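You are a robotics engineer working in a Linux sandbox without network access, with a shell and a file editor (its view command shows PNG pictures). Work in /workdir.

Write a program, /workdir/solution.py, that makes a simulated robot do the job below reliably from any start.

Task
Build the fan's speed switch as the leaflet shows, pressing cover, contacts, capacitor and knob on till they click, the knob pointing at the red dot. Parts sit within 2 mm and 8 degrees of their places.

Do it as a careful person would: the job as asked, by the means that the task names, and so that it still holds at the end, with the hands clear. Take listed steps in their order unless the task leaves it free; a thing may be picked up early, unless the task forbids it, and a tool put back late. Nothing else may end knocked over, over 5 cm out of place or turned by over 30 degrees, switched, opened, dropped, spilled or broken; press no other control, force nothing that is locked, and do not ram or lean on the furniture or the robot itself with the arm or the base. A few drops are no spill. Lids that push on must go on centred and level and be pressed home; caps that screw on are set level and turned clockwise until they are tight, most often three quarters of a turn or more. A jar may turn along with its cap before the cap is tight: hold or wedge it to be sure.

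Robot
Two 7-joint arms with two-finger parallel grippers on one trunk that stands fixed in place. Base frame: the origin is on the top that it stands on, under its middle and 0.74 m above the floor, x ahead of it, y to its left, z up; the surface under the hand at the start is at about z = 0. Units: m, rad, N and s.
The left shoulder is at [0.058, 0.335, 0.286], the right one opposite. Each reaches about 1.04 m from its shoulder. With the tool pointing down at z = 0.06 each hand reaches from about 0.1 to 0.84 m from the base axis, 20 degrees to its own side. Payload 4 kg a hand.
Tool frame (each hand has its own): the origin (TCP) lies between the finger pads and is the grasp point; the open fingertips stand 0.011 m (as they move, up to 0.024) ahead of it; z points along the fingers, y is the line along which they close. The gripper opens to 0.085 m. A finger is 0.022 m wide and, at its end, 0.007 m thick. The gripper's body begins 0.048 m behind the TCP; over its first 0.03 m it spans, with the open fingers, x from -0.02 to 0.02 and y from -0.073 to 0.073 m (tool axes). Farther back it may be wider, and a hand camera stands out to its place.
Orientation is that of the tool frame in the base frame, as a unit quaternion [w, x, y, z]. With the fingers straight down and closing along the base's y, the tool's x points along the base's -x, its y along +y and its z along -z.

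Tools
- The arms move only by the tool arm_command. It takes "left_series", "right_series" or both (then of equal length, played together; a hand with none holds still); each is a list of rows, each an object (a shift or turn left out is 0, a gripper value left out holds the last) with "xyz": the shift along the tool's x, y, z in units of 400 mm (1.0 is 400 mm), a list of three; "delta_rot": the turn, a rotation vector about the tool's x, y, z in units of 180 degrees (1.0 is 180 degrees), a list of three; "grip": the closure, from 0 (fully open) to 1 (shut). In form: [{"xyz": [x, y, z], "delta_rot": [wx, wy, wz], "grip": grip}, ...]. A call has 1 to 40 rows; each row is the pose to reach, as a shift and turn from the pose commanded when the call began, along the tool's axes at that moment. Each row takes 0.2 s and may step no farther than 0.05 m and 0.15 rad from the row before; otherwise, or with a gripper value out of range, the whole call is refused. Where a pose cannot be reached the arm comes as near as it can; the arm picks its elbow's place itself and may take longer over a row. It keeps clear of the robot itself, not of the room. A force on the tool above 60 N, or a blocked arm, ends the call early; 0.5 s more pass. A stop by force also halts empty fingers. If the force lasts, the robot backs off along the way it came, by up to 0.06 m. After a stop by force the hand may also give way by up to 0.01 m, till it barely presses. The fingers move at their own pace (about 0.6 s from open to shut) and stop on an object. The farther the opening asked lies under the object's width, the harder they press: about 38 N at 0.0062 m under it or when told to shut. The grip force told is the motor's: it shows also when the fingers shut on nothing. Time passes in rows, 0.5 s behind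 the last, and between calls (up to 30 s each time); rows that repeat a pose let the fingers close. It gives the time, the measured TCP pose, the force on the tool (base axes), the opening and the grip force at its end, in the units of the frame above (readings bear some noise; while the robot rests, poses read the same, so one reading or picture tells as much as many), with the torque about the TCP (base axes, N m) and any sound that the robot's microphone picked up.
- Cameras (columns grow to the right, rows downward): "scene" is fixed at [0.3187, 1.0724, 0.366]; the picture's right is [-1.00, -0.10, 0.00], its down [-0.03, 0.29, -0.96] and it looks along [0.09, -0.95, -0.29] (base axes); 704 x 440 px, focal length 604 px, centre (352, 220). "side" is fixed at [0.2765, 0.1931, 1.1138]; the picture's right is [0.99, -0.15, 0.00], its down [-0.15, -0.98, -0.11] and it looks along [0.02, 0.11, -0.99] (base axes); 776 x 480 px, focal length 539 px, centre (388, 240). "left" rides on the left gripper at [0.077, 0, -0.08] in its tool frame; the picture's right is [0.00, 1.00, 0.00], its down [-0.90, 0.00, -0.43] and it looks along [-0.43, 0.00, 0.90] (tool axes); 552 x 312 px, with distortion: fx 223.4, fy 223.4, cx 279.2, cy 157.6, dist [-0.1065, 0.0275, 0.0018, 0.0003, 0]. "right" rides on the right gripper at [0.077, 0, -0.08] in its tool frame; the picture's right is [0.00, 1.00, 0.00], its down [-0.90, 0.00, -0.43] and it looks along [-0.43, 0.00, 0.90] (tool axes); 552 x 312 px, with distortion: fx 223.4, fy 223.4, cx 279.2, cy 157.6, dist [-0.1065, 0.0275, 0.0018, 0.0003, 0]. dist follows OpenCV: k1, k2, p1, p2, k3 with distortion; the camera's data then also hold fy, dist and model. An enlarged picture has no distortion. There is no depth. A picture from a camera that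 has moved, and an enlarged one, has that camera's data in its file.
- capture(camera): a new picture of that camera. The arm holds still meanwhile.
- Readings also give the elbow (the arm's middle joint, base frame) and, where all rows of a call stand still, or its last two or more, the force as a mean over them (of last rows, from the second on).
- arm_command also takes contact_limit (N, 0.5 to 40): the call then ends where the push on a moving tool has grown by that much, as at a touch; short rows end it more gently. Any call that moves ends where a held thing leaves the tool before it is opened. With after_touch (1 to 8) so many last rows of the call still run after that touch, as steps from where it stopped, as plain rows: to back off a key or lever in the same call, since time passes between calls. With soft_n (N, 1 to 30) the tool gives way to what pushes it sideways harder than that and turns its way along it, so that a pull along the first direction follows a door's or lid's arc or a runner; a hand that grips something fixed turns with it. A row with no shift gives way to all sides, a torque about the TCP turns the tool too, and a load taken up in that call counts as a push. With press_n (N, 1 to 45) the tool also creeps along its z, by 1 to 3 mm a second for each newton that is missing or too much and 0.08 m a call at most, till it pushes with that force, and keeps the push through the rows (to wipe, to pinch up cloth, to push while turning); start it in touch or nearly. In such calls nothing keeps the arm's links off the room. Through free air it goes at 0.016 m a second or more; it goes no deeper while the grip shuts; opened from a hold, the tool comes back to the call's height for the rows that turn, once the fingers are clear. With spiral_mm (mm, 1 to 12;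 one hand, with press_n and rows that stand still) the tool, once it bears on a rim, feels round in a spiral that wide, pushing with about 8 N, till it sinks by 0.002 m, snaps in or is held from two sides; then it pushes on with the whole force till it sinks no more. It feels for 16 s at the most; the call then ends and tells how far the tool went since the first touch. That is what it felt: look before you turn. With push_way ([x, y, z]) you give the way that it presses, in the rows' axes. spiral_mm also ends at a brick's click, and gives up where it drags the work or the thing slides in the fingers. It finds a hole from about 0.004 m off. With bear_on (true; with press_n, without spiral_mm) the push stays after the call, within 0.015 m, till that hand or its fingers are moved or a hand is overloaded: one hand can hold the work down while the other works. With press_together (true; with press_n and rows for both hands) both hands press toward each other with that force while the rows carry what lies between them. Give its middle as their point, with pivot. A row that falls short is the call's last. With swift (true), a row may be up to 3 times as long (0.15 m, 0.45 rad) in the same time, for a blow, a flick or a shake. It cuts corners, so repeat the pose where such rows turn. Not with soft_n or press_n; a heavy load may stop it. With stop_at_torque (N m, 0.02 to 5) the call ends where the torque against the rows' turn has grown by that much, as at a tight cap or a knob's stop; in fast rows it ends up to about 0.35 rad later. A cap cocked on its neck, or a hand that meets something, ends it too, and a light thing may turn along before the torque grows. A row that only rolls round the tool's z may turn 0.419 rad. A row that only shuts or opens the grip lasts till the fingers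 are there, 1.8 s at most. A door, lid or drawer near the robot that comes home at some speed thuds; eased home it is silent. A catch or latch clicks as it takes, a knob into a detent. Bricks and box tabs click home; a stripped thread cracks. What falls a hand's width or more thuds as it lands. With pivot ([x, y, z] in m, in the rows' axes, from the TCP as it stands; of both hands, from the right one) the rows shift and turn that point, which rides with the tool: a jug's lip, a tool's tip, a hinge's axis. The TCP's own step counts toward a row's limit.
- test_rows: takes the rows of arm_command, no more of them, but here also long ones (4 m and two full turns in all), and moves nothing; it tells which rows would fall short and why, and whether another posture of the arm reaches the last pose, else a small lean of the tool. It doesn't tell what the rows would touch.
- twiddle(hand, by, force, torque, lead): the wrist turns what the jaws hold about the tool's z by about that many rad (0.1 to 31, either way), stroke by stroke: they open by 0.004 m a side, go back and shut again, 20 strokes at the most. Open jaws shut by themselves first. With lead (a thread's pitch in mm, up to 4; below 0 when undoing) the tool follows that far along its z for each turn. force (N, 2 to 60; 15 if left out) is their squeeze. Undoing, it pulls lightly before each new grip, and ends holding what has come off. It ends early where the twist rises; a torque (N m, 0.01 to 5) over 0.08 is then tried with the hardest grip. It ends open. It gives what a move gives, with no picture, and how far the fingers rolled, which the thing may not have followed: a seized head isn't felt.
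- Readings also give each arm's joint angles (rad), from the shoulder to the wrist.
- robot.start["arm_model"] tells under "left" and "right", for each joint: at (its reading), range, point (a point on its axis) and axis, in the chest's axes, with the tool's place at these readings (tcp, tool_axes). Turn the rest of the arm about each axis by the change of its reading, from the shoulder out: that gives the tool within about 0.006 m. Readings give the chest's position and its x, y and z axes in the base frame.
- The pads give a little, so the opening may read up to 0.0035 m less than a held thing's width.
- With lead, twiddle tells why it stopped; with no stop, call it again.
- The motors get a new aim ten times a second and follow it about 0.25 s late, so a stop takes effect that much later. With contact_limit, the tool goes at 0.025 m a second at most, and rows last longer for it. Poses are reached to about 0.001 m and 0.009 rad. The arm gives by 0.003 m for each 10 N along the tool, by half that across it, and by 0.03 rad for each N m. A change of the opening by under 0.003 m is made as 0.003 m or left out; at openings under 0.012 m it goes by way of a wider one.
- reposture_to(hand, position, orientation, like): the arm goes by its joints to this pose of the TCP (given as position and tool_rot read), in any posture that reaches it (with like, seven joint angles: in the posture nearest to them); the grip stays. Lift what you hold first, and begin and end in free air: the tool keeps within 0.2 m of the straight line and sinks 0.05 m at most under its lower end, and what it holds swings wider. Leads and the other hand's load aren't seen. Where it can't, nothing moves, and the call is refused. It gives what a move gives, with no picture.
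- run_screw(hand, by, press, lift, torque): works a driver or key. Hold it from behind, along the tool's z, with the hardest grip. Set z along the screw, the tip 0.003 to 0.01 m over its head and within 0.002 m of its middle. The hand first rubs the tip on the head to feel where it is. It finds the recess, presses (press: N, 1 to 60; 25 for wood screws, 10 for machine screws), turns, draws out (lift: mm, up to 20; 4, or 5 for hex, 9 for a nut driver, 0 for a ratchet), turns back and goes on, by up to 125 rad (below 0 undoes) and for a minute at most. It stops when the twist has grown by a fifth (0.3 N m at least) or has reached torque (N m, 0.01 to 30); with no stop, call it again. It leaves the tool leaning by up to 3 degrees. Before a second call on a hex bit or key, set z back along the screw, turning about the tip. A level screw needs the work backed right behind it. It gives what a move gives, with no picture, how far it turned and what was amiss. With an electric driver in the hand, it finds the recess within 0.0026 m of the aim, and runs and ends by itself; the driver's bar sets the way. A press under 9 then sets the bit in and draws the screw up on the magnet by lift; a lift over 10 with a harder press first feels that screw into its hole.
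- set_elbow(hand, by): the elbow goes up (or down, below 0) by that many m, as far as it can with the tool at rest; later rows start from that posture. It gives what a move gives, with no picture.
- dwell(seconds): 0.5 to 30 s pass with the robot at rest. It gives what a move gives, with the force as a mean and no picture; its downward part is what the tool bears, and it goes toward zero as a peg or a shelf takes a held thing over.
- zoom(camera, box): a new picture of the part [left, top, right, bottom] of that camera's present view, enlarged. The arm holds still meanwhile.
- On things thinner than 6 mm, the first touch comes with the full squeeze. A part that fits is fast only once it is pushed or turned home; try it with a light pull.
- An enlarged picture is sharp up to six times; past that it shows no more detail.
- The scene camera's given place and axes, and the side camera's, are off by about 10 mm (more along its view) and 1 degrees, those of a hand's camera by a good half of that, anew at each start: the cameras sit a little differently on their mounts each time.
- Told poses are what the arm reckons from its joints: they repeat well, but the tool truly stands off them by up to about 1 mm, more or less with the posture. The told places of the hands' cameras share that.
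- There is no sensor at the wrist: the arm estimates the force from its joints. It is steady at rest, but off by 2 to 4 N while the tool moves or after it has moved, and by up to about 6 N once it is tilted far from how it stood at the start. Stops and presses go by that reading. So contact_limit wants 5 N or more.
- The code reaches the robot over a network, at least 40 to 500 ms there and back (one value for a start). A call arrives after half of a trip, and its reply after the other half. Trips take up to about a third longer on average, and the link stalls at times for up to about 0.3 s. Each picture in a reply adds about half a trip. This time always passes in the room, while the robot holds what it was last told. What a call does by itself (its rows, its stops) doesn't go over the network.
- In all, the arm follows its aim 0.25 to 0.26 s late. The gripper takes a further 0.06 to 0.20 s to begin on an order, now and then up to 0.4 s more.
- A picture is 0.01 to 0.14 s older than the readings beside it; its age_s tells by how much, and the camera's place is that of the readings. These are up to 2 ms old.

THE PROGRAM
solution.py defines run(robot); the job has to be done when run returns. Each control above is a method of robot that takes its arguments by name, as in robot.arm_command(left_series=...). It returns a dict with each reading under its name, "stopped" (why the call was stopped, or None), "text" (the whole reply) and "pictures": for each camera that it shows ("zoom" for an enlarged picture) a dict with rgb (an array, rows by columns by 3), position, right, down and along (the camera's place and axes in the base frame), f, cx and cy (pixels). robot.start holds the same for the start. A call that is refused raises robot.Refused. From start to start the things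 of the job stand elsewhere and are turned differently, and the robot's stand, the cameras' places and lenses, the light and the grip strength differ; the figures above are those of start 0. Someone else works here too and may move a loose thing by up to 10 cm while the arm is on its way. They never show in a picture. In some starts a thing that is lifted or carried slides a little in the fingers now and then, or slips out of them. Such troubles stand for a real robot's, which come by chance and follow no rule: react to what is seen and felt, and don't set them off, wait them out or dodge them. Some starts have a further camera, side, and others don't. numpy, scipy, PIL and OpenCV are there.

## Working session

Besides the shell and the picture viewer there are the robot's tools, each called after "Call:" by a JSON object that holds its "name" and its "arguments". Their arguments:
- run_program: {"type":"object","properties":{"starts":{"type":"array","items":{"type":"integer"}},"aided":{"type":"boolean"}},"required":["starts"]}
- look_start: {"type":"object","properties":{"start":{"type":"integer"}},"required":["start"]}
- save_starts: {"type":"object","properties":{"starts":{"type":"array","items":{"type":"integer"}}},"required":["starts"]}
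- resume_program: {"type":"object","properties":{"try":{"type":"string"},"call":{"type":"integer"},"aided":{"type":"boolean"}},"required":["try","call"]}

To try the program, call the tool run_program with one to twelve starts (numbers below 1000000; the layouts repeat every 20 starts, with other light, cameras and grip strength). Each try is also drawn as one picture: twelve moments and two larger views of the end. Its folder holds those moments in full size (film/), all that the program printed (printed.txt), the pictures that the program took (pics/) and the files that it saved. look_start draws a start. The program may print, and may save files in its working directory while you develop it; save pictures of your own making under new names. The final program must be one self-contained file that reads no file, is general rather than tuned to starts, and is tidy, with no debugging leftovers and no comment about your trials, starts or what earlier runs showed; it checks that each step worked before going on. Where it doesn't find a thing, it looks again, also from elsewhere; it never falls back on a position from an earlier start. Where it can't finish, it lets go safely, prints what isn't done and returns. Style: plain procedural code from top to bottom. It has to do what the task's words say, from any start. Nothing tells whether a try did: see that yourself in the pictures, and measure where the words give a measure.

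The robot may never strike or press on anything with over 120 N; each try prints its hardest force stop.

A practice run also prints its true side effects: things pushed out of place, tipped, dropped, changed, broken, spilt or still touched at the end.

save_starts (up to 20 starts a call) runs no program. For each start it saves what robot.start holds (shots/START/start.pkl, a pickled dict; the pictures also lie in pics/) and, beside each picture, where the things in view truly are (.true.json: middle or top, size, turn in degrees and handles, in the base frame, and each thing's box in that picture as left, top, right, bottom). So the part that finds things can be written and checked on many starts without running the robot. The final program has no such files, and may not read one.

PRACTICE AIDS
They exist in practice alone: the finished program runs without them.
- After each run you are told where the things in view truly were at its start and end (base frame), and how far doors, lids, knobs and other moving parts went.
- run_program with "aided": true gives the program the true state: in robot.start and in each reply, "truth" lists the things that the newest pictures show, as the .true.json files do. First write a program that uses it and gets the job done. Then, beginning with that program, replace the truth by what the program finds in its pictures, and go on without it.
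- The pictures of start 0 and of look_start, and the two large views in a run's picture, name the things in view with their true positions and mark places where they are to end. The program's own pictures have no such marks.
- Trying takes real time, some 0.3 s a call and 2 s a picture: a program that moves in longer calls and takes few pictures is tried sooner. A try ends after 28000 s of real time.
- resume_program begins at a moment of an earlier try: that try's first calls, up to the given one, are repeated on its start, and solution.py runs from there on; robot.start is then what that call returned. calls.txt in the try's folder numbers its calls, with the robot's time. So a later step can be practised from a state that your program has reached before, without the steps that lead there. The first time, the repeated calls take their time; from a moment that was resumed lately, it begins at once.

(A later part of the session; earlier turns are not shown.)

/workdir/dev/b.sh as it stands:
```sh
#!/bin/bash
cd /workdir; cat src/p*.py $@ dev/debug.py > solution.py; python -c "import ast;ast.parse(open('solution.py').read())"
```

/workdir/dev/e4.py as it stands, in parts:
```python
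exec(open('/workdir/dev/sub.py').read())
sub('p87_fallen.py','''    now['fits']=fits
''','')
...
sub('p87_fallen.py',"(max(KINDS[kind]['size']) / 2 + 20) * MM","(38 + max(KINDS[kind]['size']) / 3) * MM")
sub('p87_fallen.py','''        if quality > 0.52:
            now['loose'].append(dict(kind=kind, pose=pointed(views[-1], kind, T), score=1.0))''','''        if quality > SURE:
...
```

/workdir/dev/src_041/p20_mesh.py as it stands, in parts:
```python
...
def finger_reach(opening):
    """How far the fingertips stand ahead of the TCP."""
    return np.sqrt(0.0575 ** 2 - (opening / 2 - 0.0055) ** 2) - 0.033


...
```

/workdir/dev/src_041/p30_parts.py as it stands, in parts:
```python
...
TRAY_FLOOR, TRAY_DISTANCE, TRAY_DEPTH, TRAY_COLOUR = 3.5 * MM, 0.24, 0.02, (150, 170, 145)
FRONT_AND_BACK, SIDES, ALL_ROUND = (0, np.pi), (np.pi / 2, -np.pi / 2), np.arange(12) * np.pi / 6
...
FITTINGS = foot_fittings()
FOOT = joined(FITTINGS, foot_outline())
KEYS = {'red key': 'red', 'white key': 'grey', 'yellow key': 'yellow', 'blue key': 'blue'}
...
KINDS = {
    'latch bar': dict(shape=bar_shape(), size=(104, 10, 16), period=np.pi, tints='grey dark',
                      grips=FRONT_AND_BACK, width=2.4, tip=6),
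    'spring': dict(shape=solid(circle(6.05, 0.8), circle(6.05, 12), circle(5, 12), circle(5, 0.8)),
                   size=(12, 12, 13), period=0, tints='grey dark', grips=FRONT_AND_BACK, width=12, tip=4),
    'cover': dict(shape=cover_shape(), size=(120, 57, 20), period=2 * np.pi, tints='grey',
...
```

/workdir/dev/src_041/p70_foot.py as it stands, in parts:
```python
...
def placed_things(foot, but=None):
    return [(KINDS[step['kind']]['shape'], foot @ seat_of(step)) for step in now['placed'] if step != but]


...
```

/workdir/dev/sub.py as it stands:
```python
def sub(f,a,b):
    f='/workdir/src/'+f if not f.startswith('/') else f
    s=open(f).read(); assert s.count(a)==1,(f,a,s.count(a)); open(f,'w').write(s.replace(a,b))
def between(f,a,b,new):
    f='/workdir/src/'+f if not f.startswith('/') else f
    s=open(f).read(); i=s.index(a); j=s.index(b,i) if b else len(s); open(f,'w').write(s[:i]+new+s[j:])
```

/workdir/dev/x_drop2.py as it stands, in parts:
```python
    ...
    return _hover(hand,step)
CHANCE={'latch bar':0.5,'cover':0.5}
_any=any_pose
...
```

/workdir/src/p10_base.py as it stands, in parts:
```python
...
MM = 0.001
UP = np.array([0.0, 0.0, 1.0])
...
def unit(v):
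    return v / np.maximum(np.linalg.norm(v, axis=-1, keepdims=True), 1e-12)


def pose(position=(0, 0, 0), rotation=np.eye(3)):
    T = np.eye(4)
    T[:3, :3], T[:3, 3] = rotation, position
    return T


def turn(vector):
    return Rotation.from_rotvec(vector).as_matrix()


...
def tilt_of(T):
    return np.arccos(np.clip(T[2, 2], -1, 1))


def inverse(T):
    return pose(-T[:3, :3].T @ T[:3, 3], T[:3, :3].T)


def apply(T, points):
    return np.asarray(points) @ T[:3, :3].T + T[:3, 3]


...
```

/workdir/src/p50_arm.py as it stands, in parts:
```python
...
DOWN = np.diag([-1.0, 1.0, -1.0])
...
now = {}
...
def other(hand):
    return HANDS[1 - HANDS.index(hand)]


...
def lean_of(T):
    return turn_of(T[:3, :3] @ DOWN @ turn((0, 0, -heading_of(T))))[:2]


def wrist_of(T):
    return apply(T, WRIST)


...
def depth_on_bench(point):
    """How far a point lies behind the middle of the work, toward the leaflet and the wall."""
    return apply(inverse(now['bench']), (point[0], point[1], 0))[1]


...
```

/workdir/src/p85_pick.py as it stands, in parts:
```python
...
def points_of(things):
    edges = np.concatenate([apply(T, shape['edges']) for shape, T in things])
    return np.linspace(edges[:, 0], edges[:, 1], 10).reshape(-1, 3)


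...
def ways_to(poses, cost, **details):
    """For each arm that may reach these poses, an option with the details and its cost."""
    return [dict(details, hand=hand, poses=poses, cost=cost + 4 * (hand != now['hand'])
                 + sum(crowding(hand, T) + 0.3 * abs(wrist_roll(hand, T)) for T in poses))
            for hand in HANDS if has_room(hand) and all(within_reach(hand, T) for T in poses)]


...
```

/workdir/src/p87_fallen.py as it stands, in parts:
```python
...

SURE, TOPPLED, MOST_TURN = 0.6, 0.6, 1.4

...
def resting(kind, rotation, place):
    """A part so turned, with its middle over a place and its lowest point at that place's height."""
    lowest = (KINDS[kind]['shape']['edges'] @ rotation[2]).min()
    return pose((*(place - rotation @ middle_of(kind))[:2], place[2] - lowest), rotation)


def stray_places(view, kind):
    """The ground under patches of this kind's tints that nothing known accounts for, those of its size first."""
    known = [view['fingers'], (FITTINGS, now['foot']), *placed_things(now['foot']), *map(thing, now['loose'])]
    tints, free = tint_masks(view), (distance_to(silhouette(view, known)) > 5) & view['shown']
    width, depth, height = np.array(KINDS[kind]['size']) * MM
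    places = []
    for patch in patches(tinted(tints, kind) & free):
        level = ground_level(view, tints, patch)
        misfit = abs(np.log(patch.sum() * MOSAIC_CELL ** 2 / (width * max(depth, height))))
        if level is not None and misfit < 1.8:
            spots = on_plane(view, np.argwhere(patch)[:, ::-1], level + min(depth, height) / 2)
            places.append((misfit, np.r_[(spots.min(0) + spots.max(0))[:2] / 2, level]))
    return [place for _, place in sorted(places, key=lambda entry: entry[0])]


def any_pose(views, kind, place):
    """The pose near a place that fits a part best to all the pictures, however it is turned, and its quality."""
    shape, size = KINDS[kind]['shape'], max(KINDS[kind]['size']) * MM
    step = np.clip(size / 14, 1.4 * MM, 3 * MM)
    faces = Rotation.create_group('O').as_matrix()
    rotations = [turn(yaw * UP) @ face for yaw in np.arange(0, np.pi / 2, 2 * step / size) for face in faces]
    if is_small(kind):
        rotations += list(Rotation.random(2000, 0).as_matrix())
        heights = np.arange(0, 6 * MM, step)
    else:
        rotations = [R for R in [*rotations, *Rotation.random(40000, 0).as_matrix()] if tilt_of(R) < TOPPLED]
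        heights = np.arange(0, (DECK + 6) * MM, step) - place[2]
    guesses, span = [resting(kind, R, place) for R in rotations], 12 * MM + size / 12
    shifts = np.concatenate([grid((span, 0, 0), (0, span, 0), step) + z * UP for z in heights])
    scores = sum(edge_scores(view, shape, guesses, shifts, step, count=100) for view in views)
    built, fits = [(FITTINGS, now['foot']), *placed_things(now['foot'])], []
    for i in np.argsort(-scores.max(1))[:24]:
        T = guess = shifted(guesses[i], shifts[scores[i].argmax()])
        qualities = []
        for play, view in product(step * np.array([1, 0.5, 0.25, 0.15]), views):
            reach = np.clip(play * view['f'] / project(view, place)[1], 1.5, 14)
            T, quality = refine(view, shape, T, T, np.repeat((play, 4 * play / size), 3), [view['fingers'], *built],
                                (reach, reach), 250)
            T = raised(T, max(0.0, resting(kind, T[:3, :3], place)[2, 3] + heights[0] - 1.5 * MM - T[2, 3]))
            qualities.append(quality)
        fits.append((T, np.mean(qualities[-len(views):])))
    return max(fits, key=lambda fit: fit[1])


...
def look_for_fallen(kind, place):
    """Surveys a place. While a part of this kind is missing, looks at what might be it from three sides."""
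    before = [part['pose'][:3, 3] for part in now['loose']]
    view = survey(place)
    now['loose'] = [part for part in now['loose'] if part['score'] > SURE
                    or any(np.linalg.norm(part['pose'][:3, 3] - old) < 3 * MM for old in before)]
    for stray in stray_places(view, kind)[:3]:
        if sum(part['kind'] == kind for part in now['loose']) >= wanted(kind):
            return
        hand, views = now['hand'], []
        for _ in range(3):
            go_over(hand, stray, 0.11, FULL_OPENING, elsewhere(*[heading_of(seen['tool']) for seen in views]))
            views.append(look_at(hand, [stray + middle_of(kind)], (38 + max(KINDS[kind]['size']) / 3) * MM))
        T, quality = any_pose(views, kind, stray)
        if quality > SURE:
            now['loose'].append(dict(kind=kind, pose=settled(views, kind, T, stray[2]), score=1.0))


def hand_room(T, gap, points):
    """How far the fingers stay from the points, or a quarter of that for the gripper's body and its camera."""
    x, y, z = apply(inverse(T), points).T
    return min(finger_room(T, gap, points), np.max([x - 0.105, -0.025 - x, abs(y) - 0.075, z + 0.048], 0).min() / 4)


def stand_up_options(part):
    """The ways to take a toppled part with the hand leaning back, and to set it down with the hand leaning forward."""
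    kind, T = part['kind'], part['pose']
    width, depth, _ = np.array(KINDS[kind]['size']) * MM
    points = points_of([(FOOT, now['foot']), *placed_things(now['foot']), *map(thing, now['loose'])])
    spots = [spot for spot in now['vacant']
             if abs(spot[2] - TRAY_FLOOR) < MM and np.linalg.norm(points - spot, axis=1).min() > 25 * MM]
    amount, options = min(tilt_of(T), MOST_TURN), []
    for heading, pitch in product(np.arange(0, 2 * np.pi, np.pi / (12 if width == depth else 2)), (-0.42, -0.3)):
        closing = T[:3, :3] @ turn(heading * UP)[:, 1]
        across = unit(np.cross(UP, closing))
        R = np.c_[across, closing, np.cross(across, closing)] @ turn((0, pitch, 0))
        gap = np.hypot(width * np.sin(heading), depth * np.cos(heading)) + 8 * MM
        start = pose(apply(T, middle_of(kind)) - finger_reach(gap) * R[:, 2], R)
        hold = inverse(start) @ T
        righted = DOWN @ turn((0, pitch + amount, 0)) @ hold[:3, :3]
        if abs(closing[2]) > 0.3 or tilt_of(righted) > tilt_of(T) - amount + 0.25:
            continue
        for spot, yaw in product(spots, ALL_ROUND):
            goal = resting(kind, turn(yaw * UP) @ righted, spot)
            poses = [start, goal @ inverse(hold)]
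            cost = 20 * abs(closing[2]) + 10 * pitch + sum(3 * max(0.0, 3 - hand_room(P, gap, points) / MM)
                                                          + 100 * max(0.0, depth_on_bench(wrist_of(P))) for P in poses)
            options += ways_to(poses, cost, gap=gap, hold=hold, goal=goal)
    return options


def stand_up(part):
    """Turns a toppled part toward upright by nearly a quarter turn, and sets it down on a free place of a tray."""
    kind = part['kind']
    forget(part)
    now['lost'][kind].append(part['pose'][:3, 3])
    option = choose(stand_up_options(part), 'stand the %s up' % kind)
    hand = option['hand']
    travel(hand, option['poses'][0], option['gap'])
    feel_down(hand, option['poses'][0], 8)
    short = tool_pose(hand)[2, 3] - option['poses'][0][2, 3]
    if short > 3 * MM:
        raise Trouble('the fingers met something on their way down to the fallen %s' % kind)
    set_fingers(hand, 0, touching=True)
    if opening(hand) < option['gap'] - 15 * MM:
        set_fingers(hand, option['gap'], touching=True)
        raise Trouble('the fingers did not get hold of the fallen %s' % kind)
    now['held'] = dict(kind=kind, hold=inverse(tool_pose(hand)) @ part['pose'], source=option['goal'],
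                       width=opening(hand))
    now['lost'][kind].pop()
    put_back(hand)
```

```bash
cd /workdir && for s in 500 501; do grep -E '=====|DROP|ANY|STAND|STOOD|TROUBLE|FAILED' runs/042_start$s/trace.txt | grep -v 'test drop' | cut -c1-220; done; grep -A12 -m1 'STAND blue' runs/042_start500/trace.txt | cut -c1-330
```

```text
===== 0 latch bar t 36.9 call 33
DROP latch bar [('latch bar', [0.63, 0.337, 0.007], 106)]
  ANY [10, 11, 12] latch bar q 0.33 tilt 8 at [619.1 186.3  14. ] place [630.4 199.5   0. ] TRUE [ 10.9 150.7  -7. ] 106
  ANY [13, 14, 15] latch bar q 0.41 tilt 8 at [625.6 337.3  12.2] place [631.1 336.4   3.5] TRUE [ 4.4 -0.3 -5.2] 106
  ANY [17, 18, 19] latch bar q 0.20 tilt 34 at [255.   90.3  48.3] place [237.9  67.6   3.5] TRUE [375.  246.7 -41.3] 106
  ANY [20, 21, 22] latch bar q 0.33 tilt 7 at [141.6 105.5  10.9] place [147.  100.3   3.5] TRUE [488.4 231.5  -3.9] 106
  ANY [23, 24, 25] latch bar q 0.30 tilt 2 at [291.8 -41.8  13.2] place [284.6 -44.9   3.5] TRUE [338.2 378.8  -6.2] 106
!!! TROUBLE do_step the latch bar could not be found or fitted
FAILED latch bar
===== 0 spring t 488.9 call 303
DROP spring [('latch bar', [0.63, 0.337, 0.007], 106)]
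===== 1 spring t 548.6 call 344
===== 2 spring t 580.7 call 362
DROP spring [('latch bar', [0.63, 0.337, 0.007], 106)]
  ANY [66, 67, 68] spring q 0.62 tilt 172 at [437.3 339.4   8.5] place [436.5 339.    3.5] TRUE [-1.3  0.6  2.5] 0
===== 3 spring t 655.7 call 409
===== 4 red key t 677.1 call 424
===== 5 white key t 697.6 call 439
DROP white key [('latch bar', [0.63, 0.337, 0.007], 106)]
===== 6 yellow key t 736.1 call 472
===== 7 blue key t 756.3 call 487
DROP blue key [('blue switch key', [0.566, 0.349, 0.013], 96), ('latch bar', [0.63, 0.337, 0.007], 106)]
  ANY [110, 111, 112] blue key q 0.79 tilt 96 at [566.4 348.   12.4] place [565.2 346.8   3.5] TRUE [-0.4  1.   0.6] 96
  STAND blue key tilt 96
  STOOD ([0.6, 0.341, 0.013], 96)
  ANY [114, 115, 116] blue key q 0.67 tilt 96 at [600.1 340.3  12. ] place [602.4 341.8   3.5] TRUE [-0.1  0.7  1. ] 96
  STAND blue key tilt 96
  STOOD ([0.599, 0.339, 0.013], 96)
  ANY [118, 119, 120] blue key q 0.61 tilt 99 at [600.4 338.4  12.2] place [601.4 339.    3.5] TRUE [-1.4  0.6  0.8] 96
  STAND blue key tilt 99
!!! TROUBLE choose no arm can reach to stand the blue key up
  ANY [122, 123, 124] blue key q 0.60 tilt 96 at [599.5 338.   12. ] place [599.6 338.9   3.5] TRUE [-0.5  1.   1. ] 96
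  STAND blue key tilt 96
!!! TROUBLE choose no arm can reach to stand the blue key up
  ANY [126, 127, 128] blue key q 0.68 tilt 95 at [599.5 338.5  11.9] place [600.4 337.8   3.5] TRUE [-0.5  0.5  1.1] 96
  STAND blue key tilt 95
!!! TROUBLE choose no arm can reach to stand the blue key up
  ANY [130, 131, 132] blue key q 0.79 tilt 96 at [599.5 338.2  12.1] place [599.1 338.7   3.5] TRUE [-0.5  0.8  0.9] 96
  STAND blue key tilt 96
!!! TROUBLE choose no arm can reach to stand the blue key up
  ANY [134, 135, 136] blue key q 0.68 tilt 95 at [599.4 338.6  12.1] place [600.2 338.1   3.5] TRUE [-0.4  0.4  0.9] 96
  STAND blue key tilt 95
!!! TROUBLE choose no arm can reach to stand the blue key up
!!! TROUBLE do_step the blue key could not be found or fitted
FAILED blue key
===== 7 cover t 1032.8 call 668
===== 8 contact t 1077.7 call 692
===== 9 contact t 1118.5 call 717
!!! TROUBLE sight_part the contact is not where it was
DROP contact [('blue switch key', [0.599, 0.339, 0.013], 96), ('latch bar', [0.63, 0.337, 0.007], 106)]
===== 10 contact t 1187.8 call 769
DROP contact [('blue switch key', [0.599, 0.339, 0.013], 96), ('latch bar', [0.63, 0.337, 0.007], 106), ('contact block', [0.155, 0.084, 0.011], 90)]
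  ANY [169, 170, 171] contact q 0.73 tilt 91 at [154.2  84.2  10.5] place [165.4  82.    3.5] TRUE [ 0.8 -0.2  0.5] 90
  STAND contact tilt 91
!!! TROUBLE choose no arm can reach to stand the contact up
  ANY [173, 174, 175] contact q 0.62 tilt 86 at [154.1  83.9  10.4] place [154.9  84.1   3.5] TRUE [0.9 0.1 0.6] 90
  STAND contact tilt 86
!!! TROUBLE choose no arm can reach to stand the contact up
  ANY [177, 178, 179] contact q 0.67 tilt 92 at [154.3  84.   10.6] place [155.7  82.5   3.5] TRUE [ 0.7 -0.   0.4] 90
  STAND contact tilt 92
!!! TROUBLE choose no arm can reach to stand the contact up
  ANY [181, 182, 183] contact q 0.58 tilt 87 at [154.2  83.9  10. ] place [154.6  82.5   3.5] TRUE [0.8 0.1 1. ] 90
  ANY [184, 185, 186] contact q 0.19 tilt 163 at [313.5 -55.9  15.3] place [308.3 -55.1   3.5] TRUE [-158.5  139.9   -4.3] 90
  ANY [187, 188, 189] contact q 0.21 tilt 27 at [ 48.  -40.8  14.5] place [ 61.3 -25.9   0. ] TRUE [107.  124.8  -3.5] 90
!!! TROUBLE do_step the contact could not be found or fitted
FAILED contact
===== 10 capacitor t 1557.1 call 1061
DROP capacitor [('blue switch key', [0.599, 0.339, 0.013], 96), ('latch bar', [0.63, 0.337, 0.007], 106), ('contact block', [0.155, 0.084, 0.011], 90)]
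  ANY [210, 211, 212] capacitor q 0.33 tilt 88 at [338.  149.7  41. ] place [327.3 134.2  24. ] TRUE [-1.   6.3 -2. ] 0
  ANY [213, 214, 215] capacitor q 0.24 tilt 91 at [538.9  70.3  24.3] place [529.2  81.6   0. ] TRUE [-201.9   85.7   14.7] 0
  ANY [216, 217, 218] capacitor q 0.23 tilt 21 at [290.9 144.4  27.9] place [274.3 141.3   3.5] TRUE [46.1 11.6 11.1] 0
===== 11 knob t 1721.3 call 1174
DROP knob [('blue switch key', [0.599, 0.339, 0.013], 96), ('latch bar', [0.63, 0.337, 0.007], 106), ('contact block', [0.155, 0.084, 0.011], 90)]
===== 0 latch bar t 34.5 call 27
DROP latch bar []
===== 1 spring t 96.2 call 74
DROP spring []
  ANY [21, 22, 23] spring q 0.24 tilt 101 at [123.3 149.2  14.1] place [120.2 149.3   3.5] TRUE [ 33.7 -18.2  -3.1] 0
  ANY [24, 25, 26] spring q 0.25 tilt 62 at [50.9  3.6 10. ] place [49.2  5.1  0. ] TRUE [107.1  82.4   1. ] 0
!!! TROUBLE sight_part the spring is not where it was
===== 2 spring t 224.7 call 150
DROP spring []
===== 3 spring t 265.7 call 182
DROP spring []
===== 4 spring t 308.7 call 215
DROP spring []
===== 5 red key t 362.9 call 253
DROP red key []
===== 6 white key t 403.9 call 286
===== 7 yellow key t 426.9 call 302
===== 8 blue key t 447.6 call 317
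DROP blue key []
===== 9 cover t 485.1 call 350
===== 10 contact t 565.7 call 404
DROP contact [('contact block', [0.177, -0.24, 0.01], 90)]
  ANY [121, 122, 123] contact q 0.17 tilt 127 at [ 119.3 -313.3   12.9] place [ 111.4 -308.3    0. ] TRUE [ 48.7 -11.7   3.1] 0
  ANY [124, 125, 126] contact q 0.54 tilt 88 at [ 176.4 -239.5    9.9] place [ 183.9 -240.3    3.5] TRUE [ 0.6 -0.5  0.1] 90
===== 11 contact t 711.2 call 484
DROP contact [('contact block', [0.177, -0.24, 0.01], 90), ('contact block', [0.181, -0.325, 0.011], 90)]
  ANY [138, 139, 140] contact q 0.66 tilt 92 at [ 181.4 -325.    10.2] place [ 180.3 -326.3    3.5] TRUE [-0.4 -0.   0.8] 90
  ANY [141, 142, 143] contact q 0.69 tilt 90 at [ 177.3 -239.5    9.8] place [ 178.  -240.7    3.5] TRUE [-0.3 -0.5  0.2] 90
  STAND contact tilt 92
  STOOD ([0.29, 0.155, 0.016], 0)
  STAND contact tilt 90
  STOOD ([0.155, 0.217, 0.016], 0)
===== 12 contact t 902.1 call 607
DROP contact [('contact block', [0.243, -0.12, 0.038], 86)]
  ANY [157, 158, 159] contact q 0.25 tilt 92 at [ 347.3 -234.6    5.5] place [ 360.9 -240.     0. ] TRUE [-104.3  114.6   32.5] 86
  ANY [160, 161, 162] contact q 0.10 tilt 121 at [358.9  -8.1  13.4] place [373.6   5.1   0. ] TRUE [-112.9  -69.9   22.6] 0
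!!! TROUBLE do_step the contact could not be found or fitted
FAILED contact
===== 12 capacitor t 1188.0 call 849
!!! TROUBLE sight_part the capacitor is not where it was
DROP capacitor [('contact block', [0.237, -0.116, 0.037], 90)]
===== 13 knob t 1248.0 call 902
DROP knob [('contact block', [0.237, -0.116, 0.037], 90)]
  STAND blue key tilt 96
  choose stand_up left cost 8.7 gap 37 lean [-0.04  0.3 ] rolls [ 0.07 -0.04] 8.3s
    send l stand_up 13 gap 0.0370  to [569.5 319.1 104.9] err [-0.4 -0.2 -0.4] F [2.6, 1.8, -0.4] op 0.0364 el [0.356 0.308 0.584] 0.02 q7 1.368  t 802.5
    send l stand_up 12 gap 0.0370  to [573.2 348.8 100. ] err [ 0.4 -0.1 -0.2] F [-0.8, 0.4, 1.3] op 0.0364 el [0.396 0.274 0.533] 0.07 q7 0.192  t 805.5
   set_elbow 0.09999999999999998 [0.141, 0.922, 0.405, 1.182, -0.311, 1.405, 0.147] [0.3939, 0.288, 0.538] None 806.6
    send l stand_up 17  {'contact_limit': 8} to [573.2 348.8  34.4] err [0.1 0.  0. ] F [1.9, -1.7, 0.3] op 0.0364 el [0.415 0.288 0.507] 0.06 q7 0.159  t 810.6
    send l stand_up 2 gap 0.0000  to [573.2 348.8  34.4] err [0.1 0.1 0.1] F [2.2, -2.0, 1.4] op 0.0288 el [0.415 0.288 0.507] 0.06 q7 0.159  t 812.0
    send l put_back 9   to [581.2 346.8 106. ] err [0.1 0.1 0.4] F [-1.1, 1.6, 0.4] op 0.0288 el [0.322 0.283 0.612] 0.06 q7 0.283  t 814.4
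    send l put_back 9   to [602.5 341.5 106. ] err [ 0.1  0.  -0.2] F [1.2, 1.4, -1.7] op 0.0288 el [0.373 0.471 0.529] 0.13 q7 0.421  t 817.4
   set_elbow 0.09999999999999998 [-0.113, 0.878, -0.093, 2.442, 0.012, -1.272, 0.079] [0.3809, 0.3719, 0.5551] None 819.0
    send l put_back 19  {'contact_limit': 8} to [602.5 341.5  28.8] err [ 0.5 -0.1  9.2] F [0.8, 2.4, -0.5] op 0.0288 el [0.436 0.375 0.468] 0.03 q7 0.094 ["stopped in row 19 (left hand): the force on the tool changed by as much as was asked; the commanded pose now lies on the row's line, as far along as the tool got"] t 823.3
    send l let_go 2 gap 0.0368  to [602.5 341.5  38. ] err [ 0.4 -0.1  0. ] F [0.6, 2.6, -0.6] op 0.0367 el [0.437 0.375 0.468] 0.03 q7 0.094  t 824.5
    send l lift_clear 8   to [602.5 341.5 100. ] err [-1.  -0.4  1. ] F [-0.2, 0.5, -1.6] op 0.0367 el [0.389 0.371 0.545] 0.03 q7 0.087  t 826.6
```

```bash
cd /workdir && grep -hE 'send . (put_back|stand_up|let_go)|choose stand|STOOD' runs/042_start500/trace.txt | grep -B8 STOOD | tail -9 | cut -c1-215;  grep -hE 'send . (put_back|stand_up|let_go)|choose stand|STOOD' runs/042_start501/trace.txt | grep -B9 STOOD | cut -c1-215; ls runs/042_start500/pics | wc -l; grep -n -E 'arm_command|capture' runs/042_start500/calls.txt | awk -F: '$1>512 && $1<530' | cut -c1-150
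```

```text
    send l stand_up 10 gap 0.0370  to [591.4 336.7 100. ] err [-0.2 -0.1  0. ] F [1.6, 0.2, 0.4] op 0.0371 el [0.296 0.346 0.634] 0.04 q7 1.854  t 868.9
    send l stand_up 17  {'contact_limit': 8} to [591.4 336.7  33. ] err [-0.1  0.6  0. ] F [0.7, 2.7, 0.1] op 0.0371 el [0.338 0.289 0.599] 0.01 q7 1.581  t 872.9
    send l stand_up 2 gap 0.0000  to [591.4 336.7  33. ] err [0.7 0.2 0. ] F [-0.2, 1.7, 0.1] op 0.0288 el [0.338 0.29  0.599] 0.01 q7 1.583  t 874.3
    send l put_back 11   to [594.1 337.7 104.9] err [-0.1  0.5 -0.4] F [0.7, 2.4, 0.4] op 0.0288 el [0.28  0.272 0.64 ] 0.04 q7 1.196  t 877.1
    send l put_back 10   to [599.  339.6 104.9] err [-0.2  0.2  0.3] F [0.3, 2.5, -0.9] op 0.0288 el [0.297 0.261 0.626] 0.06 q7 0.731  t 879.7
    send l put_back 10   to [603.8 341.4 104.9] err [ 0.5  0.7 -0.5] F [2.2, 2.0, -0.8] op 0.0288 el [0.348 0.346 0.592] 0.00 q7 -0.016  t 882.3
    send l put_back 18  {'contact_limit': 8} to [603.8 341.4  30.4] err [ 1.7 -0.1  8.6] F [1.8, 3.1, 0.0] op 0.0288 el [0.412 0.346 0.516] 0.00 q7 -0.005 ["stopped in row 18 (left hand): the force on the tool chang
    send l let_go 2 gap 0.0368  to [603.8 341.4  39. ] err [ 1.6 -0.1  0. ] F [1.5, 3.3, -0.5] op 0.0367 el [0.412 0.346 0.516] 0.00 q7 -0.005  t 887.6
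  STOOD ([0.599, 0.339, 0.013], 96)
    send l stand_up 10 gap 0.0200  to [ 250.4 -204.2  107.1] err [-0.1  0.2 -0.9] F [-0.4, 1.4, 0.9] op 0.0195 el [0.161 0.041 0.575] 0.02 q7 1.15  t 796.7
    send l stand_up 10 gap 0.0200  to [ 236.  -264.7  103.6] err [0.7 0.3 0.3] F [0.8, 0.3, 2.1] op 0.0195 el [ 0.145 -0.01   0.519] 0.05 q7 0.117  t 799.4
    send l stand_up 10 gap 0.0200  to [ 188.6 -324.7  100. ] err [-0.   0.   0.7] F [2.7, -0.4, 2.3] op 0.0195 el [ 0.138 -0.045  0.46 ] 0.05 q7 -1.094  t 802.0
    send l stand_up 17  {'contact_limit': 8} to [ 188.6 -324.7   33.5] err [-0.  -0.7  0.2] F [1.8, -0.6, 3.0] op 0.0195 el [ 0.138 -0.059  0.427] 0.05 q7 -1.044  t 806.0
    send l stand_up 2 gap 0.0000  to [ 188.6 -324.7   33.5] err [-0.  -0.7  0.2] F [1.9, -0.5, 2.8] op 0.012 el [ 0.138 -0.059  0.427] 0.05 q7 -1.044  t 807.6
    send l put_back 11   to [ 221.5 -159.5  105.6] err [-0.4  0.7  0.5] F [0.2, -2.2, 1.5] op 0.012 el [ 0.042 -0.026  0.51 ] 0.11 q7 -1.337  t 810.5
    send l put_back 10   to [280.7 138.  105.6] err [-0.9  0.5  0.5] F [0.3, -2.5, -2.9] op 0.012 el [-0.009 -0.02   0.509] 0.13 q7 -2.485  t 814.7
    send l put_back 19  {'contact_limit': 8} to [280.7 138.   27.7] err [0.2 0.4 0.4] F [-0.1, -1.0, -1.3] op 0.012 el [ 0.057 -0.05   0.468] 0.08 q7 -2.761  t 820.6
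    send l let_go 2 gap 0.0200  to [280.7 138.   27.7] err [0.2 0.4 0.3] F [-0.3, -1.2, -1.9] op 0.0195 el [ 0.057 -0.05   0.468] 0.08 q7 -2.761  t 821.8
  STOOD ([0.29, 0.155, 0.016], 0)
  choose stand_up right cost 25.6 gap 22 lean [-0.42  0.01] rolls [0.47 0.34] 6.9s
    send r stand_up 10 gap 0.0220  to [ 318.8 -396.4  147.5] err [-0.3  0.5 -0.4] F [-1.7, -0.4, -0.7] op 0.0221 el [ 0.131 -0.364  0.699] 0.03 q7 0.159  t 839.3
    send r stand_up 9 gap 0.0220  to [ 177.5 -229.6  100. ] err [ 1.  -0.6  0.5] F [0.1, 0.6, 0.5] op 0.0221 el [ 0.238 -0.246  0.658] 0.12 q7 -0.209  t 841.8
    send r stand_up 17  {'contact_limit': 8} to [ 177.5 -229.6   31.9] err [ 0.2 -0.4  0.6] F [-0.9, 0.8, 0.7] op 0.0221 el [ 0.228 -0.143  0.623] 0.06 q7 -0.243  t 847.3
    send r stand_up 2 gap 0.0000  to [ 177.5 -229.6   31.9] err [ 0.3 -0.3  0.6] F [-0.9, 0.6, 1.1] op 0.014 el [ 0.228 -0.143  0.623] 0.06 q7 -0.243  t 848.7
    send r put_back 10   to [172.8 -94.5 103.8] err [0.4 0.8 0.5] F [-0.6, -0.8, 0.1] op 0.014 el [ 0.17  -0.254  0.685] 0.07 q7 0.072  t 851.4
    send r put_back 10   to [155.4 198.4 103.8] err [ 1.1 -0.4  0.2] F [-0.6, -1.7, -1.3] op 0.014 el [ 0.236 -0.086  0.58 ] 0.08 q7 0.29  t 854.0
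    send r put_back 18  {'contact_limit': 8} to [155.4 198.4  29.7] err [-0.7  0.1  1.5] F [0.0, -0.5, 1.5] op 0.014 el [ 0.259 -0.025  0.497] 0.08 q7 0.333  t 859.6
    send r let_go 2 gap 0.0220  to [155.4 198.4  29.7] err [ 0.3 -0.1  0.5] F [-1.3, -0.5, -1.0] op 0.0229 el [ 0.258 -0.025  0.498] 0.08 q7 0.335  t 861.0
  STOOD ([0.155, 0.217, 0.016], 0)
1106
514:514 784.5 s arm_command
516:516 787.9 s arm_command
520:520 802.5 s arm_command
521:521 805.5 s arm_command
523:523 810.6 s arm_command
524:524 812.0 s arm_command
525:525 814.4 s arm_command
526:526 817.4 s arm_command
528:528 823.3 s arm_command
529:529 824.5 s arm_command
```

```bash
cd /workdir && cat > dev/e5.py <<'E'
exec(open('/workdir/dev/sub.py').read())
between('p87_fallen.py','def stand_up_options(part):','def stand_up(part):','''def righting_grips(part):
    """The grips about which a toppled part can be turned toward upright: the tool's pose, the fingers' gap, and the
    part's rotation afterwards. The hand leans back at one end of that turn and far forward at the other."""
    kind, T = part['kind'], part['pose']
    width, depth, height = np.array(KINDS[kind]['size']) * MM
    middle, amount = apply(T, (0.62 if kind in KEYS else 0.5) * height * UP), min(tilt_of(T), MOST_TURN)
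    pitches = [(back, back + amount)[::order] for back in (-0.42, -0.3) for order in (1, -1)]
    for heading, (first, last) in product(np.arange(0, 2 * np.pi, np.pi / (12 if width == depth else 2)), pitches):
        closing = T[:3, :3] @ turn(heading * UP)[:, 1]
        across = unit(np.cross(UP, closing))
        R = np.c_[across, closing, np.cross(across, closing)] @ turn((0, first, 0))
        righted = DOWN @ turn((0, last, 0)) @ R.T @ T[:3, :3]
        if abs(closing[2]) < 0.3 and tilt_of(righted) < tilt_of(T) - amount + 0.25:
            gap = np.hypot(width * np.sin(heading), depth * np.cos(heading)) + 8 * MM
            yield pose(middle - finger_reach(gap) * R[:, 2], R), gap, righted


def stand_up_options(part):
    """The ways to take a toppled part to a free place of a tray, and to turn it on the way."""
    points = points_of([(FOOT, now['foot']), *placed_things(now['foot']), *map(thing, now['loose'])])
    spots = [spot for spot in now['vacant']
             if abs(spot[2] - TRAY_FLOOR) < MM and np.linalg.norm(points - spot, axis=1).min() > 25 * MM]
    options = []
    for (start, gap, righted), spot, yaw in product(righting_grips(part), spots, ALL_ROUND):
        goal = resting(part['kind'], turn(yaw * UP) @ righted, spot)
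        poses = [start, goal @ inverse(part['pose']) @ start]
        cost = 20 * abs(start[2, 1]) + 5 * np.linalg.norm(lean_of(start)) + 10 * np.linalg.norm(spot - start[:3, 3])
        cost += sum(3 * max(0.0, 3 - hand_room(T, gap, points) / MM) + 100 * max(0.0, depth_on_bench(wrist_of(T)))
                    for T in poses)
        options += ways_to(poses, cost, gap=gap, goal=goal)
    return options


''')
sub('p87_fallen.py','''        if quality > SURE:''','''        if quality > 0.52:''')
sub('p87_fallen.py','heights = np.arange(0, 6 * MM, step)','heights = np.arange(0, 9 * MM, step)')
sub('p87_fallen.py','12 * MM + size / 12','14 * MM + size / 5')
sub('p87_fallen.py','''    known = [view['fingers'], (FITTINGS, now['foot']), *placed_things(now['foot']), *map(thing, now['loose'])]
''','''    known = [view['fingers'], *placed_things(now['foot']), *map(thing, now['loose'])]
    if 'grey' in KINDS[kind]['tints']:
        known.append((FITTINGS, now['foot']))
''')
sub('p87_fallen.py','''> SURE
''','''> 0.6
''')
sub('p87_fallen.py','SURE, TOPPLED, MOST_TURN = 0.6, 0.6, 1.4','TOPPLED, MOST_TURN = 0.6, 1.4')
sub('/workdir/dev/x_drop2.py',"CHANCE={'latch bar':0.5,'cover':0.5}","CHANCE={'latch bar':0.3,'cover':0.5,'spring':0.6,'red key':1,'white key':1,'yellow key':1,'blue key':1,'capacitor':1,'knob':1,'contact':0.8}")
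sub('/workdir/dev/x_drop2.py',"*1e7)))","*1e7)+1))")
E
python dev/e5.py && dev/b.sh dev/x_drop2.py
```

```text
(no output)
```

Call:
{"name": "run_program", "arguments": {"starts": [502,514,518], "aided": true}}

```text
start 502: the program ran to its end; ended at 2061 s after 1189 calls; force stops 0; side effects: none; picture: runs/043_start502/film.png
truly, at the start (base frame, m): weighted fan foot middle [0.382, 0.209, 0.025], turned -143.0 degrees; key spring middle [0.573, 0.455, 0.011], turned -136.0 degrees; red switch key middle [0.554, 0.349, 0.017], turned -136.0 degrees; key spring middle [0.542, 0.425, 0.011], turned -136.0 degrees; white switch key middle [0.617, 0.411, 0.017], turned -136.0 degrees; key spring middle [0.51, 0.394, 0.011], turned -136.0 degrees; yellow switch key middle [0.522, 0.319, 0.017], turned -136.0 degrees; key spring middle [0.479, 0.363, 0.011], turned -136.0 degrees; blue switch key middle [0.585, 0.38, 0.017], turned -136.0 degrees; latch bar middle [0.62, 0.313, 0.012], turned -136.0 degrees; contact block middle [0.217, 0.114, 0.016], turned -137.0 degrees; contact block middle [0.177, 0.076, 0.016], turned -137.0 degrees; contact block middle [0.136, 0.037, 0.016], turned -137.0 degrees; switch cover middle [0.267, -0.02, 0.014], turned -137.0 degrees; capacitor middle [0.247, 0.065, 0.019], turned -137.0 degrees; timer knob middle [0.183, 0.005, 0.013], turned -137.0 degrees
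truly, at the end (base frame, m): weighted fan foot middle [0.382, 0.209, 0.025], turned -143.0 degrees; red switch key middle [0.387, 0.267, 0.05], turned -144.0 degrees; white switch key middle [0.486, 0.341, 0.013], turned 34.0 degrees; yellow switch key middle [0.346, 0.236, 0.05], turned -143.0 degrees; key spring middle [0.387, 0.267, 0.031], turned -103.0 degrees; blue switch key middle [0.428, 0.335, 0.013], turned -69.0 degrees; latch bar middle [0.37, 0.224, 0.032], turned -143.0 degrees; contact block middle [0.4, 0.207, 0.036], turned -143.0 degrees; contact block middle [0.379, 0.191, 0.036], turned -144.0 degrees; contact block middle [0.493, 0.309, 0.01], turned 13.0 degrees; switch cover middle [0.361, 0.238, 0.034], turned -143.0 degrees; capacitor middle [0.457, 0.203, 0.039], turned 37.0 degrees; timer knob middle [0.367, 0.132, 0.034], turned -143.0 degrees; contact tray middle [0.226, 0.023, 0.006], turned -137.0 degrees; switch leaflet middle [0.599, 0.022, 0.133], turned -135.0 degrees; key tray middle [0.576, 0.358, 0.006], turned -136.0 degrees
Trying again: test drop.
Trying again: test drop.
Trying again: the fingers met something on their way down to the fallen white key.
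Trying again: the fingers met something on their way down to the fallen white key.
Trying again: the fingers met something on their way down to the fallen white key.
Trying again: the fingers met something on their way down to the fallen white key.
Trying again: the fingers met something on their way down to the fallen white key.
Trying again: the fingers met something on their way down to the fallen white key.
Trying again: the fingers met something on their way down to the fallen white key.
FAILED white key
Trying again: test drop.
Trying again: test drop.
Trying again: the fingers met something on their way down to the blue key.
Trying again: the fingers met something on their way down to the blue key.
Trying again: the fingers met something on their way down to the blue key.
Trying again: the fingers met something on their way down to the blue key.
Trying again: the fingers met something on their way down to the blue key.
Trying again: the fingers met something on their way down to the blue key.
FAILED blue key
Trying again: test drop.
Trying again: test drop.
FAILED contact
Trying again: test drop.
Trying again: test drop.
['white key', 'blue key', 'contact']

start 514: the program ran to its end; ended at 3369 s after 1851 calls; force stops 0; side effects: none; picture: runs/043_start514/film.png
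truly, at the start (base frame, m): weighted fan foot middle [0.187, 0.129, 0.025], turned -89.0 degrees; key spring middle [0.192, 0.43, 0.011], turned -92.0 degrees; red switch key middle [0.251, 0.34, 0.017], turned -92.0 degrees; key spring middle [0.19, 0.386, 0.011], turned -92.0 degrees; white switch key middle [0.253, 0.428, 0.017], turned -92.0 degrees; key spring middle [0.189, 0.342, 0.011], turned -92.0 degrees; yellow switch key middle [0.25, 0.296, 0.017], turned -92.0 degrees; key spring middle [0.188, 0.298, 0.011], turned -92.0 degrees; blue switch key middle [0.252, 0.384, 0.017], turned -92.0 degrees; latch bar middle [0.324, 0.36, 0.012], turned -92.0 degrees; contact block middle [0.161, -0.069, 0.016], turned -94.0 degrees; contact block middle [0.157, -0.125, 0.016], turned -94.0 degrees; contact block middle [0.153, -0.181, 0.016], turned -94.0 degrees; switch cover middle [0.289, -0.134, 0.014], turned -94.0 degrees; capacitor middle [0.216, -0.085, 0.019], turned -94.0 degrees; timer knob middle [0.21, -0.173, 0.013], turned -94.0 degrees
truly, at the end (base frame, m): weighted fan foot middle [0.187, 0.129, 0.025], turned -89.0 degrees; key spring middle [0.177, 0.231, 0.006], turned 8.0 degrees; red switch key middle [0.189, 0.433, 0.017], turned 1.0 degrees; key spring middle [0.142, 0.168, 0.031], turned 10.0 degrees; white switch key middle [0.143, 0.141, 0.05], turned -89.0 degrees; key spring middle [0.143, 0.142, 0.031], turned -67.0 degrees; yellow switch key middle [0.199, 0.245, 0.013], turned -101.0 degrees; key spring middle [0.144, 0.114, 0.031], turned -58.0 degrees; blue switch key middle [0.161, 0.122, 0.04], turned 15.0 degrees; latch bar middle [0.173, 0.129, 0.033], turned -89.0 degrees; contact block middle [0.199, 0.142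, 0.036], turned -89.0 degrees; contact block middle [0.189, -0.096, 0.01], turned -47.0 degrees; contact block middle [0.2, 0.116, 0.036], turned -89.0 degrees; switch cover middle [0.288, -0.131, 0.014], turned -94.0 degrees; capacitor middle [0.236, 0.186, 0.039], turned -89.0 degrees; timer knob middle [0.241, 0.072, 0.034], turned -90.0 degrees
Trying again: test drop.
Trying again: test drop.
Trying again: the spring is not where it was.
Trying again: the fingers met something on their way down to the spring.
Trying again: the spring is not where it was.
Trying again: the fingers met something on their way down to the fallen spring.
Trying again: the fingers met something on their way down to the fallen spring.
Trying again: the fingers met something on their way down to the fallen spring.
Trying again: the spring is not where it was.
Trying again: the fingers met something on their way down to the fallen spring.
FAILED spring
Trying again: test drop.
Trying again: the fingers met something on their way down to the fallen red key.
Trying again: the red key is not to be made out in the fingers.
Trying again: the red key is not to be made out in the fingers.
Trying again: the red key is not to be made out in the fingers.
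Trying again: the red key is not to be made out in the fingers.
FAILED red key
Trying again: test drop.
Trying again: test drop.
FAILED yellow key
Trying again: test drop.
FAILED blue key
Trying again: the cover does not go in.
Trying again: the cover does not go in.
Trying again: the cover does not go in.
Trying again: the cover does not go in.
Trying again: the cover does not go in.
Trying again: the cover does not go in.
Trying again: the cover does not go in.
Trying again: the cover does not go in.
FAILED cover
Trying again: test drop.
Trying again: the contact is not where it was.
Trying again: the contact is not where it was.
Trying again: the fingers met something on their way down to the fallen contact.
Trying again: the fingers met something on their way down to the fallen contact.
Trying again: the fingers met something on their way down to the fallen contact.
Trying again: the fingers met something on their way down to the fallen contact.
Trying again: the fingers met something on their way down to the fallen contact.
Trying again: the fingers met something on their way down to the fallen contact.
FAILED contact
Trying again: test drop.
Trying again: test drop.
['red key', 'yellow key', 'blue key', 'cover', 'contact']

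start 518: the program ran to its end; ended at 2533 s after 1761 calls; force stops 0; side effects: none; picture: runs/043_start518/film.png
truly, at the start (base frame, m): weighted fan foot middle [0.368, -0.184, 0.025], turned -56.0 degrees; key spring middle [0.127, 0.005, 0.011], turned -44.0 degrees; red switch key middle [0.234, -0.011, 0.017], turned -44.0 degrees; key spring middle [0.159, -0.025, 0.011], turned -44.0 degrees; white switch key middle [0.17, 0.05, 0.017], turned -44.0 degrees; key spring middle [0.191, -0.056, 0.011], turned -44.0 degrees; yellow switch key middle [0.266, -0.041, 0.017], turned -44.0 degrees; key spring middle [0.223, -0.086, 0.011], turned -44.0 degrees; blue switch key middle [0.202, 0.019, 0.017], turned -44.0 degrees; latch bar middle [0.267, 0.056, 0.012], turned -44.0 degrees; contact block middle [0.447, -0.357, 0.016], turned -46.0 degrees; contact block middle [0.486, -0.397, 0.016], turned -46.0 degrees; contact block middle [0.525, -0.437, 0.016], turned -46.0 degrees; switch cover middle [0.581, -0.305, 0.014], turned -46.0 degrees; capacitor middle [0.496, -0.326, 0.019], turned -46.0 degrees; timer knob middle [0.557, -0.389, 0.013], turned -46.0 degrees
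truly, at the end (base frame, m): weighted fan foot middle [0.366, -0.184, 0.025], turned -56.0 degrees; key spring middle [0.323, -0.199, 0.031], turned 176.0 degrees; red switch key middle [0.509, -0.294, 0.017], turned 83.0 degrees; key spring middle [0.336, -0.22, 0.031], turned 152.0 degrees; white switch key middle [0.41, -0.238, 0.037], turned -66.0 degrees; key spring middle [0.352, -0.242, 0.031], turned -152.0 degrees; yellow switch key middle [0.345, -0.043, 0.009], turned 38.0 degrees; key spring middle [0.307, -0.177, 0.031], turned -158.0 degrees; blue switch key middle [0.354, -0.224, 0.04], turned 43.0 degrees; latch bar middle [0.35, -0.196, 0.032], turned -56.0 degrees; contact block middle [0.383, -0.188, 0.036], turned -56.0 degrees; contact block middle [0.398, -0.21, 0.036], turned -56.0 degrees; contact block middle [0.501, -0.444, 0.01], turned 121.0 degrees; switch cover middle [0.57, -0.296, 0.014], turned -50.0 degrees; capacitor middle [0.375, -0.11, 0.039], turned -55.0 degrees; timer knob middle [0.479, -0.401, 0.02], turned -103.0 degrees
Trying again: test drop.
Trying again: test drop.
Trying again: test drop.
Trying again: test drop.
FAILED yellow key
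Trying again: test drop.
FAILED blue key
Trying again: the cover does not go in.
Trying again: the cover does not go in.
Trying again: the cover does not go in.
Trying again: the cover does not go in.
Trying again: the cover does not go in.
Trying again: the cover does not go in.
Trying again: the cover does not go in.
Trying again: the cover does not go in.
FAILED cover
Trying again: test drop.
Trying again: no arm can reach to stand the contact up.
Trying again: no arm can reach to stand the contact up.
Trying again: no arm can reach to stand the contact up.
Trying again: no arm can reach to stand the contact up.
Trying again: no arm can reach to stand the contact up.
Trying again: no arm can reach to stand the contact up.
Trying again: no arm can reach to stand the contact up.
FAILED contact
Trying again: test drop.
Trying again: test drop.
Trying again: no arm can reach to stand the contact up.
Trying again: no arm can reach to stand the contact up.
Trying again: test drop.
Trying again: the fingers met something on their way down to the capacitor.
Trying again: the fingers met something on their way down to the capacitor.
Trying again: the fingers met something on their way down to the capacitor.
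Trying again: test drop.
FAILED knob
['red key', 'white key', 'yellow key', 'blue key', 'cover', 'contact', 'knob']
```

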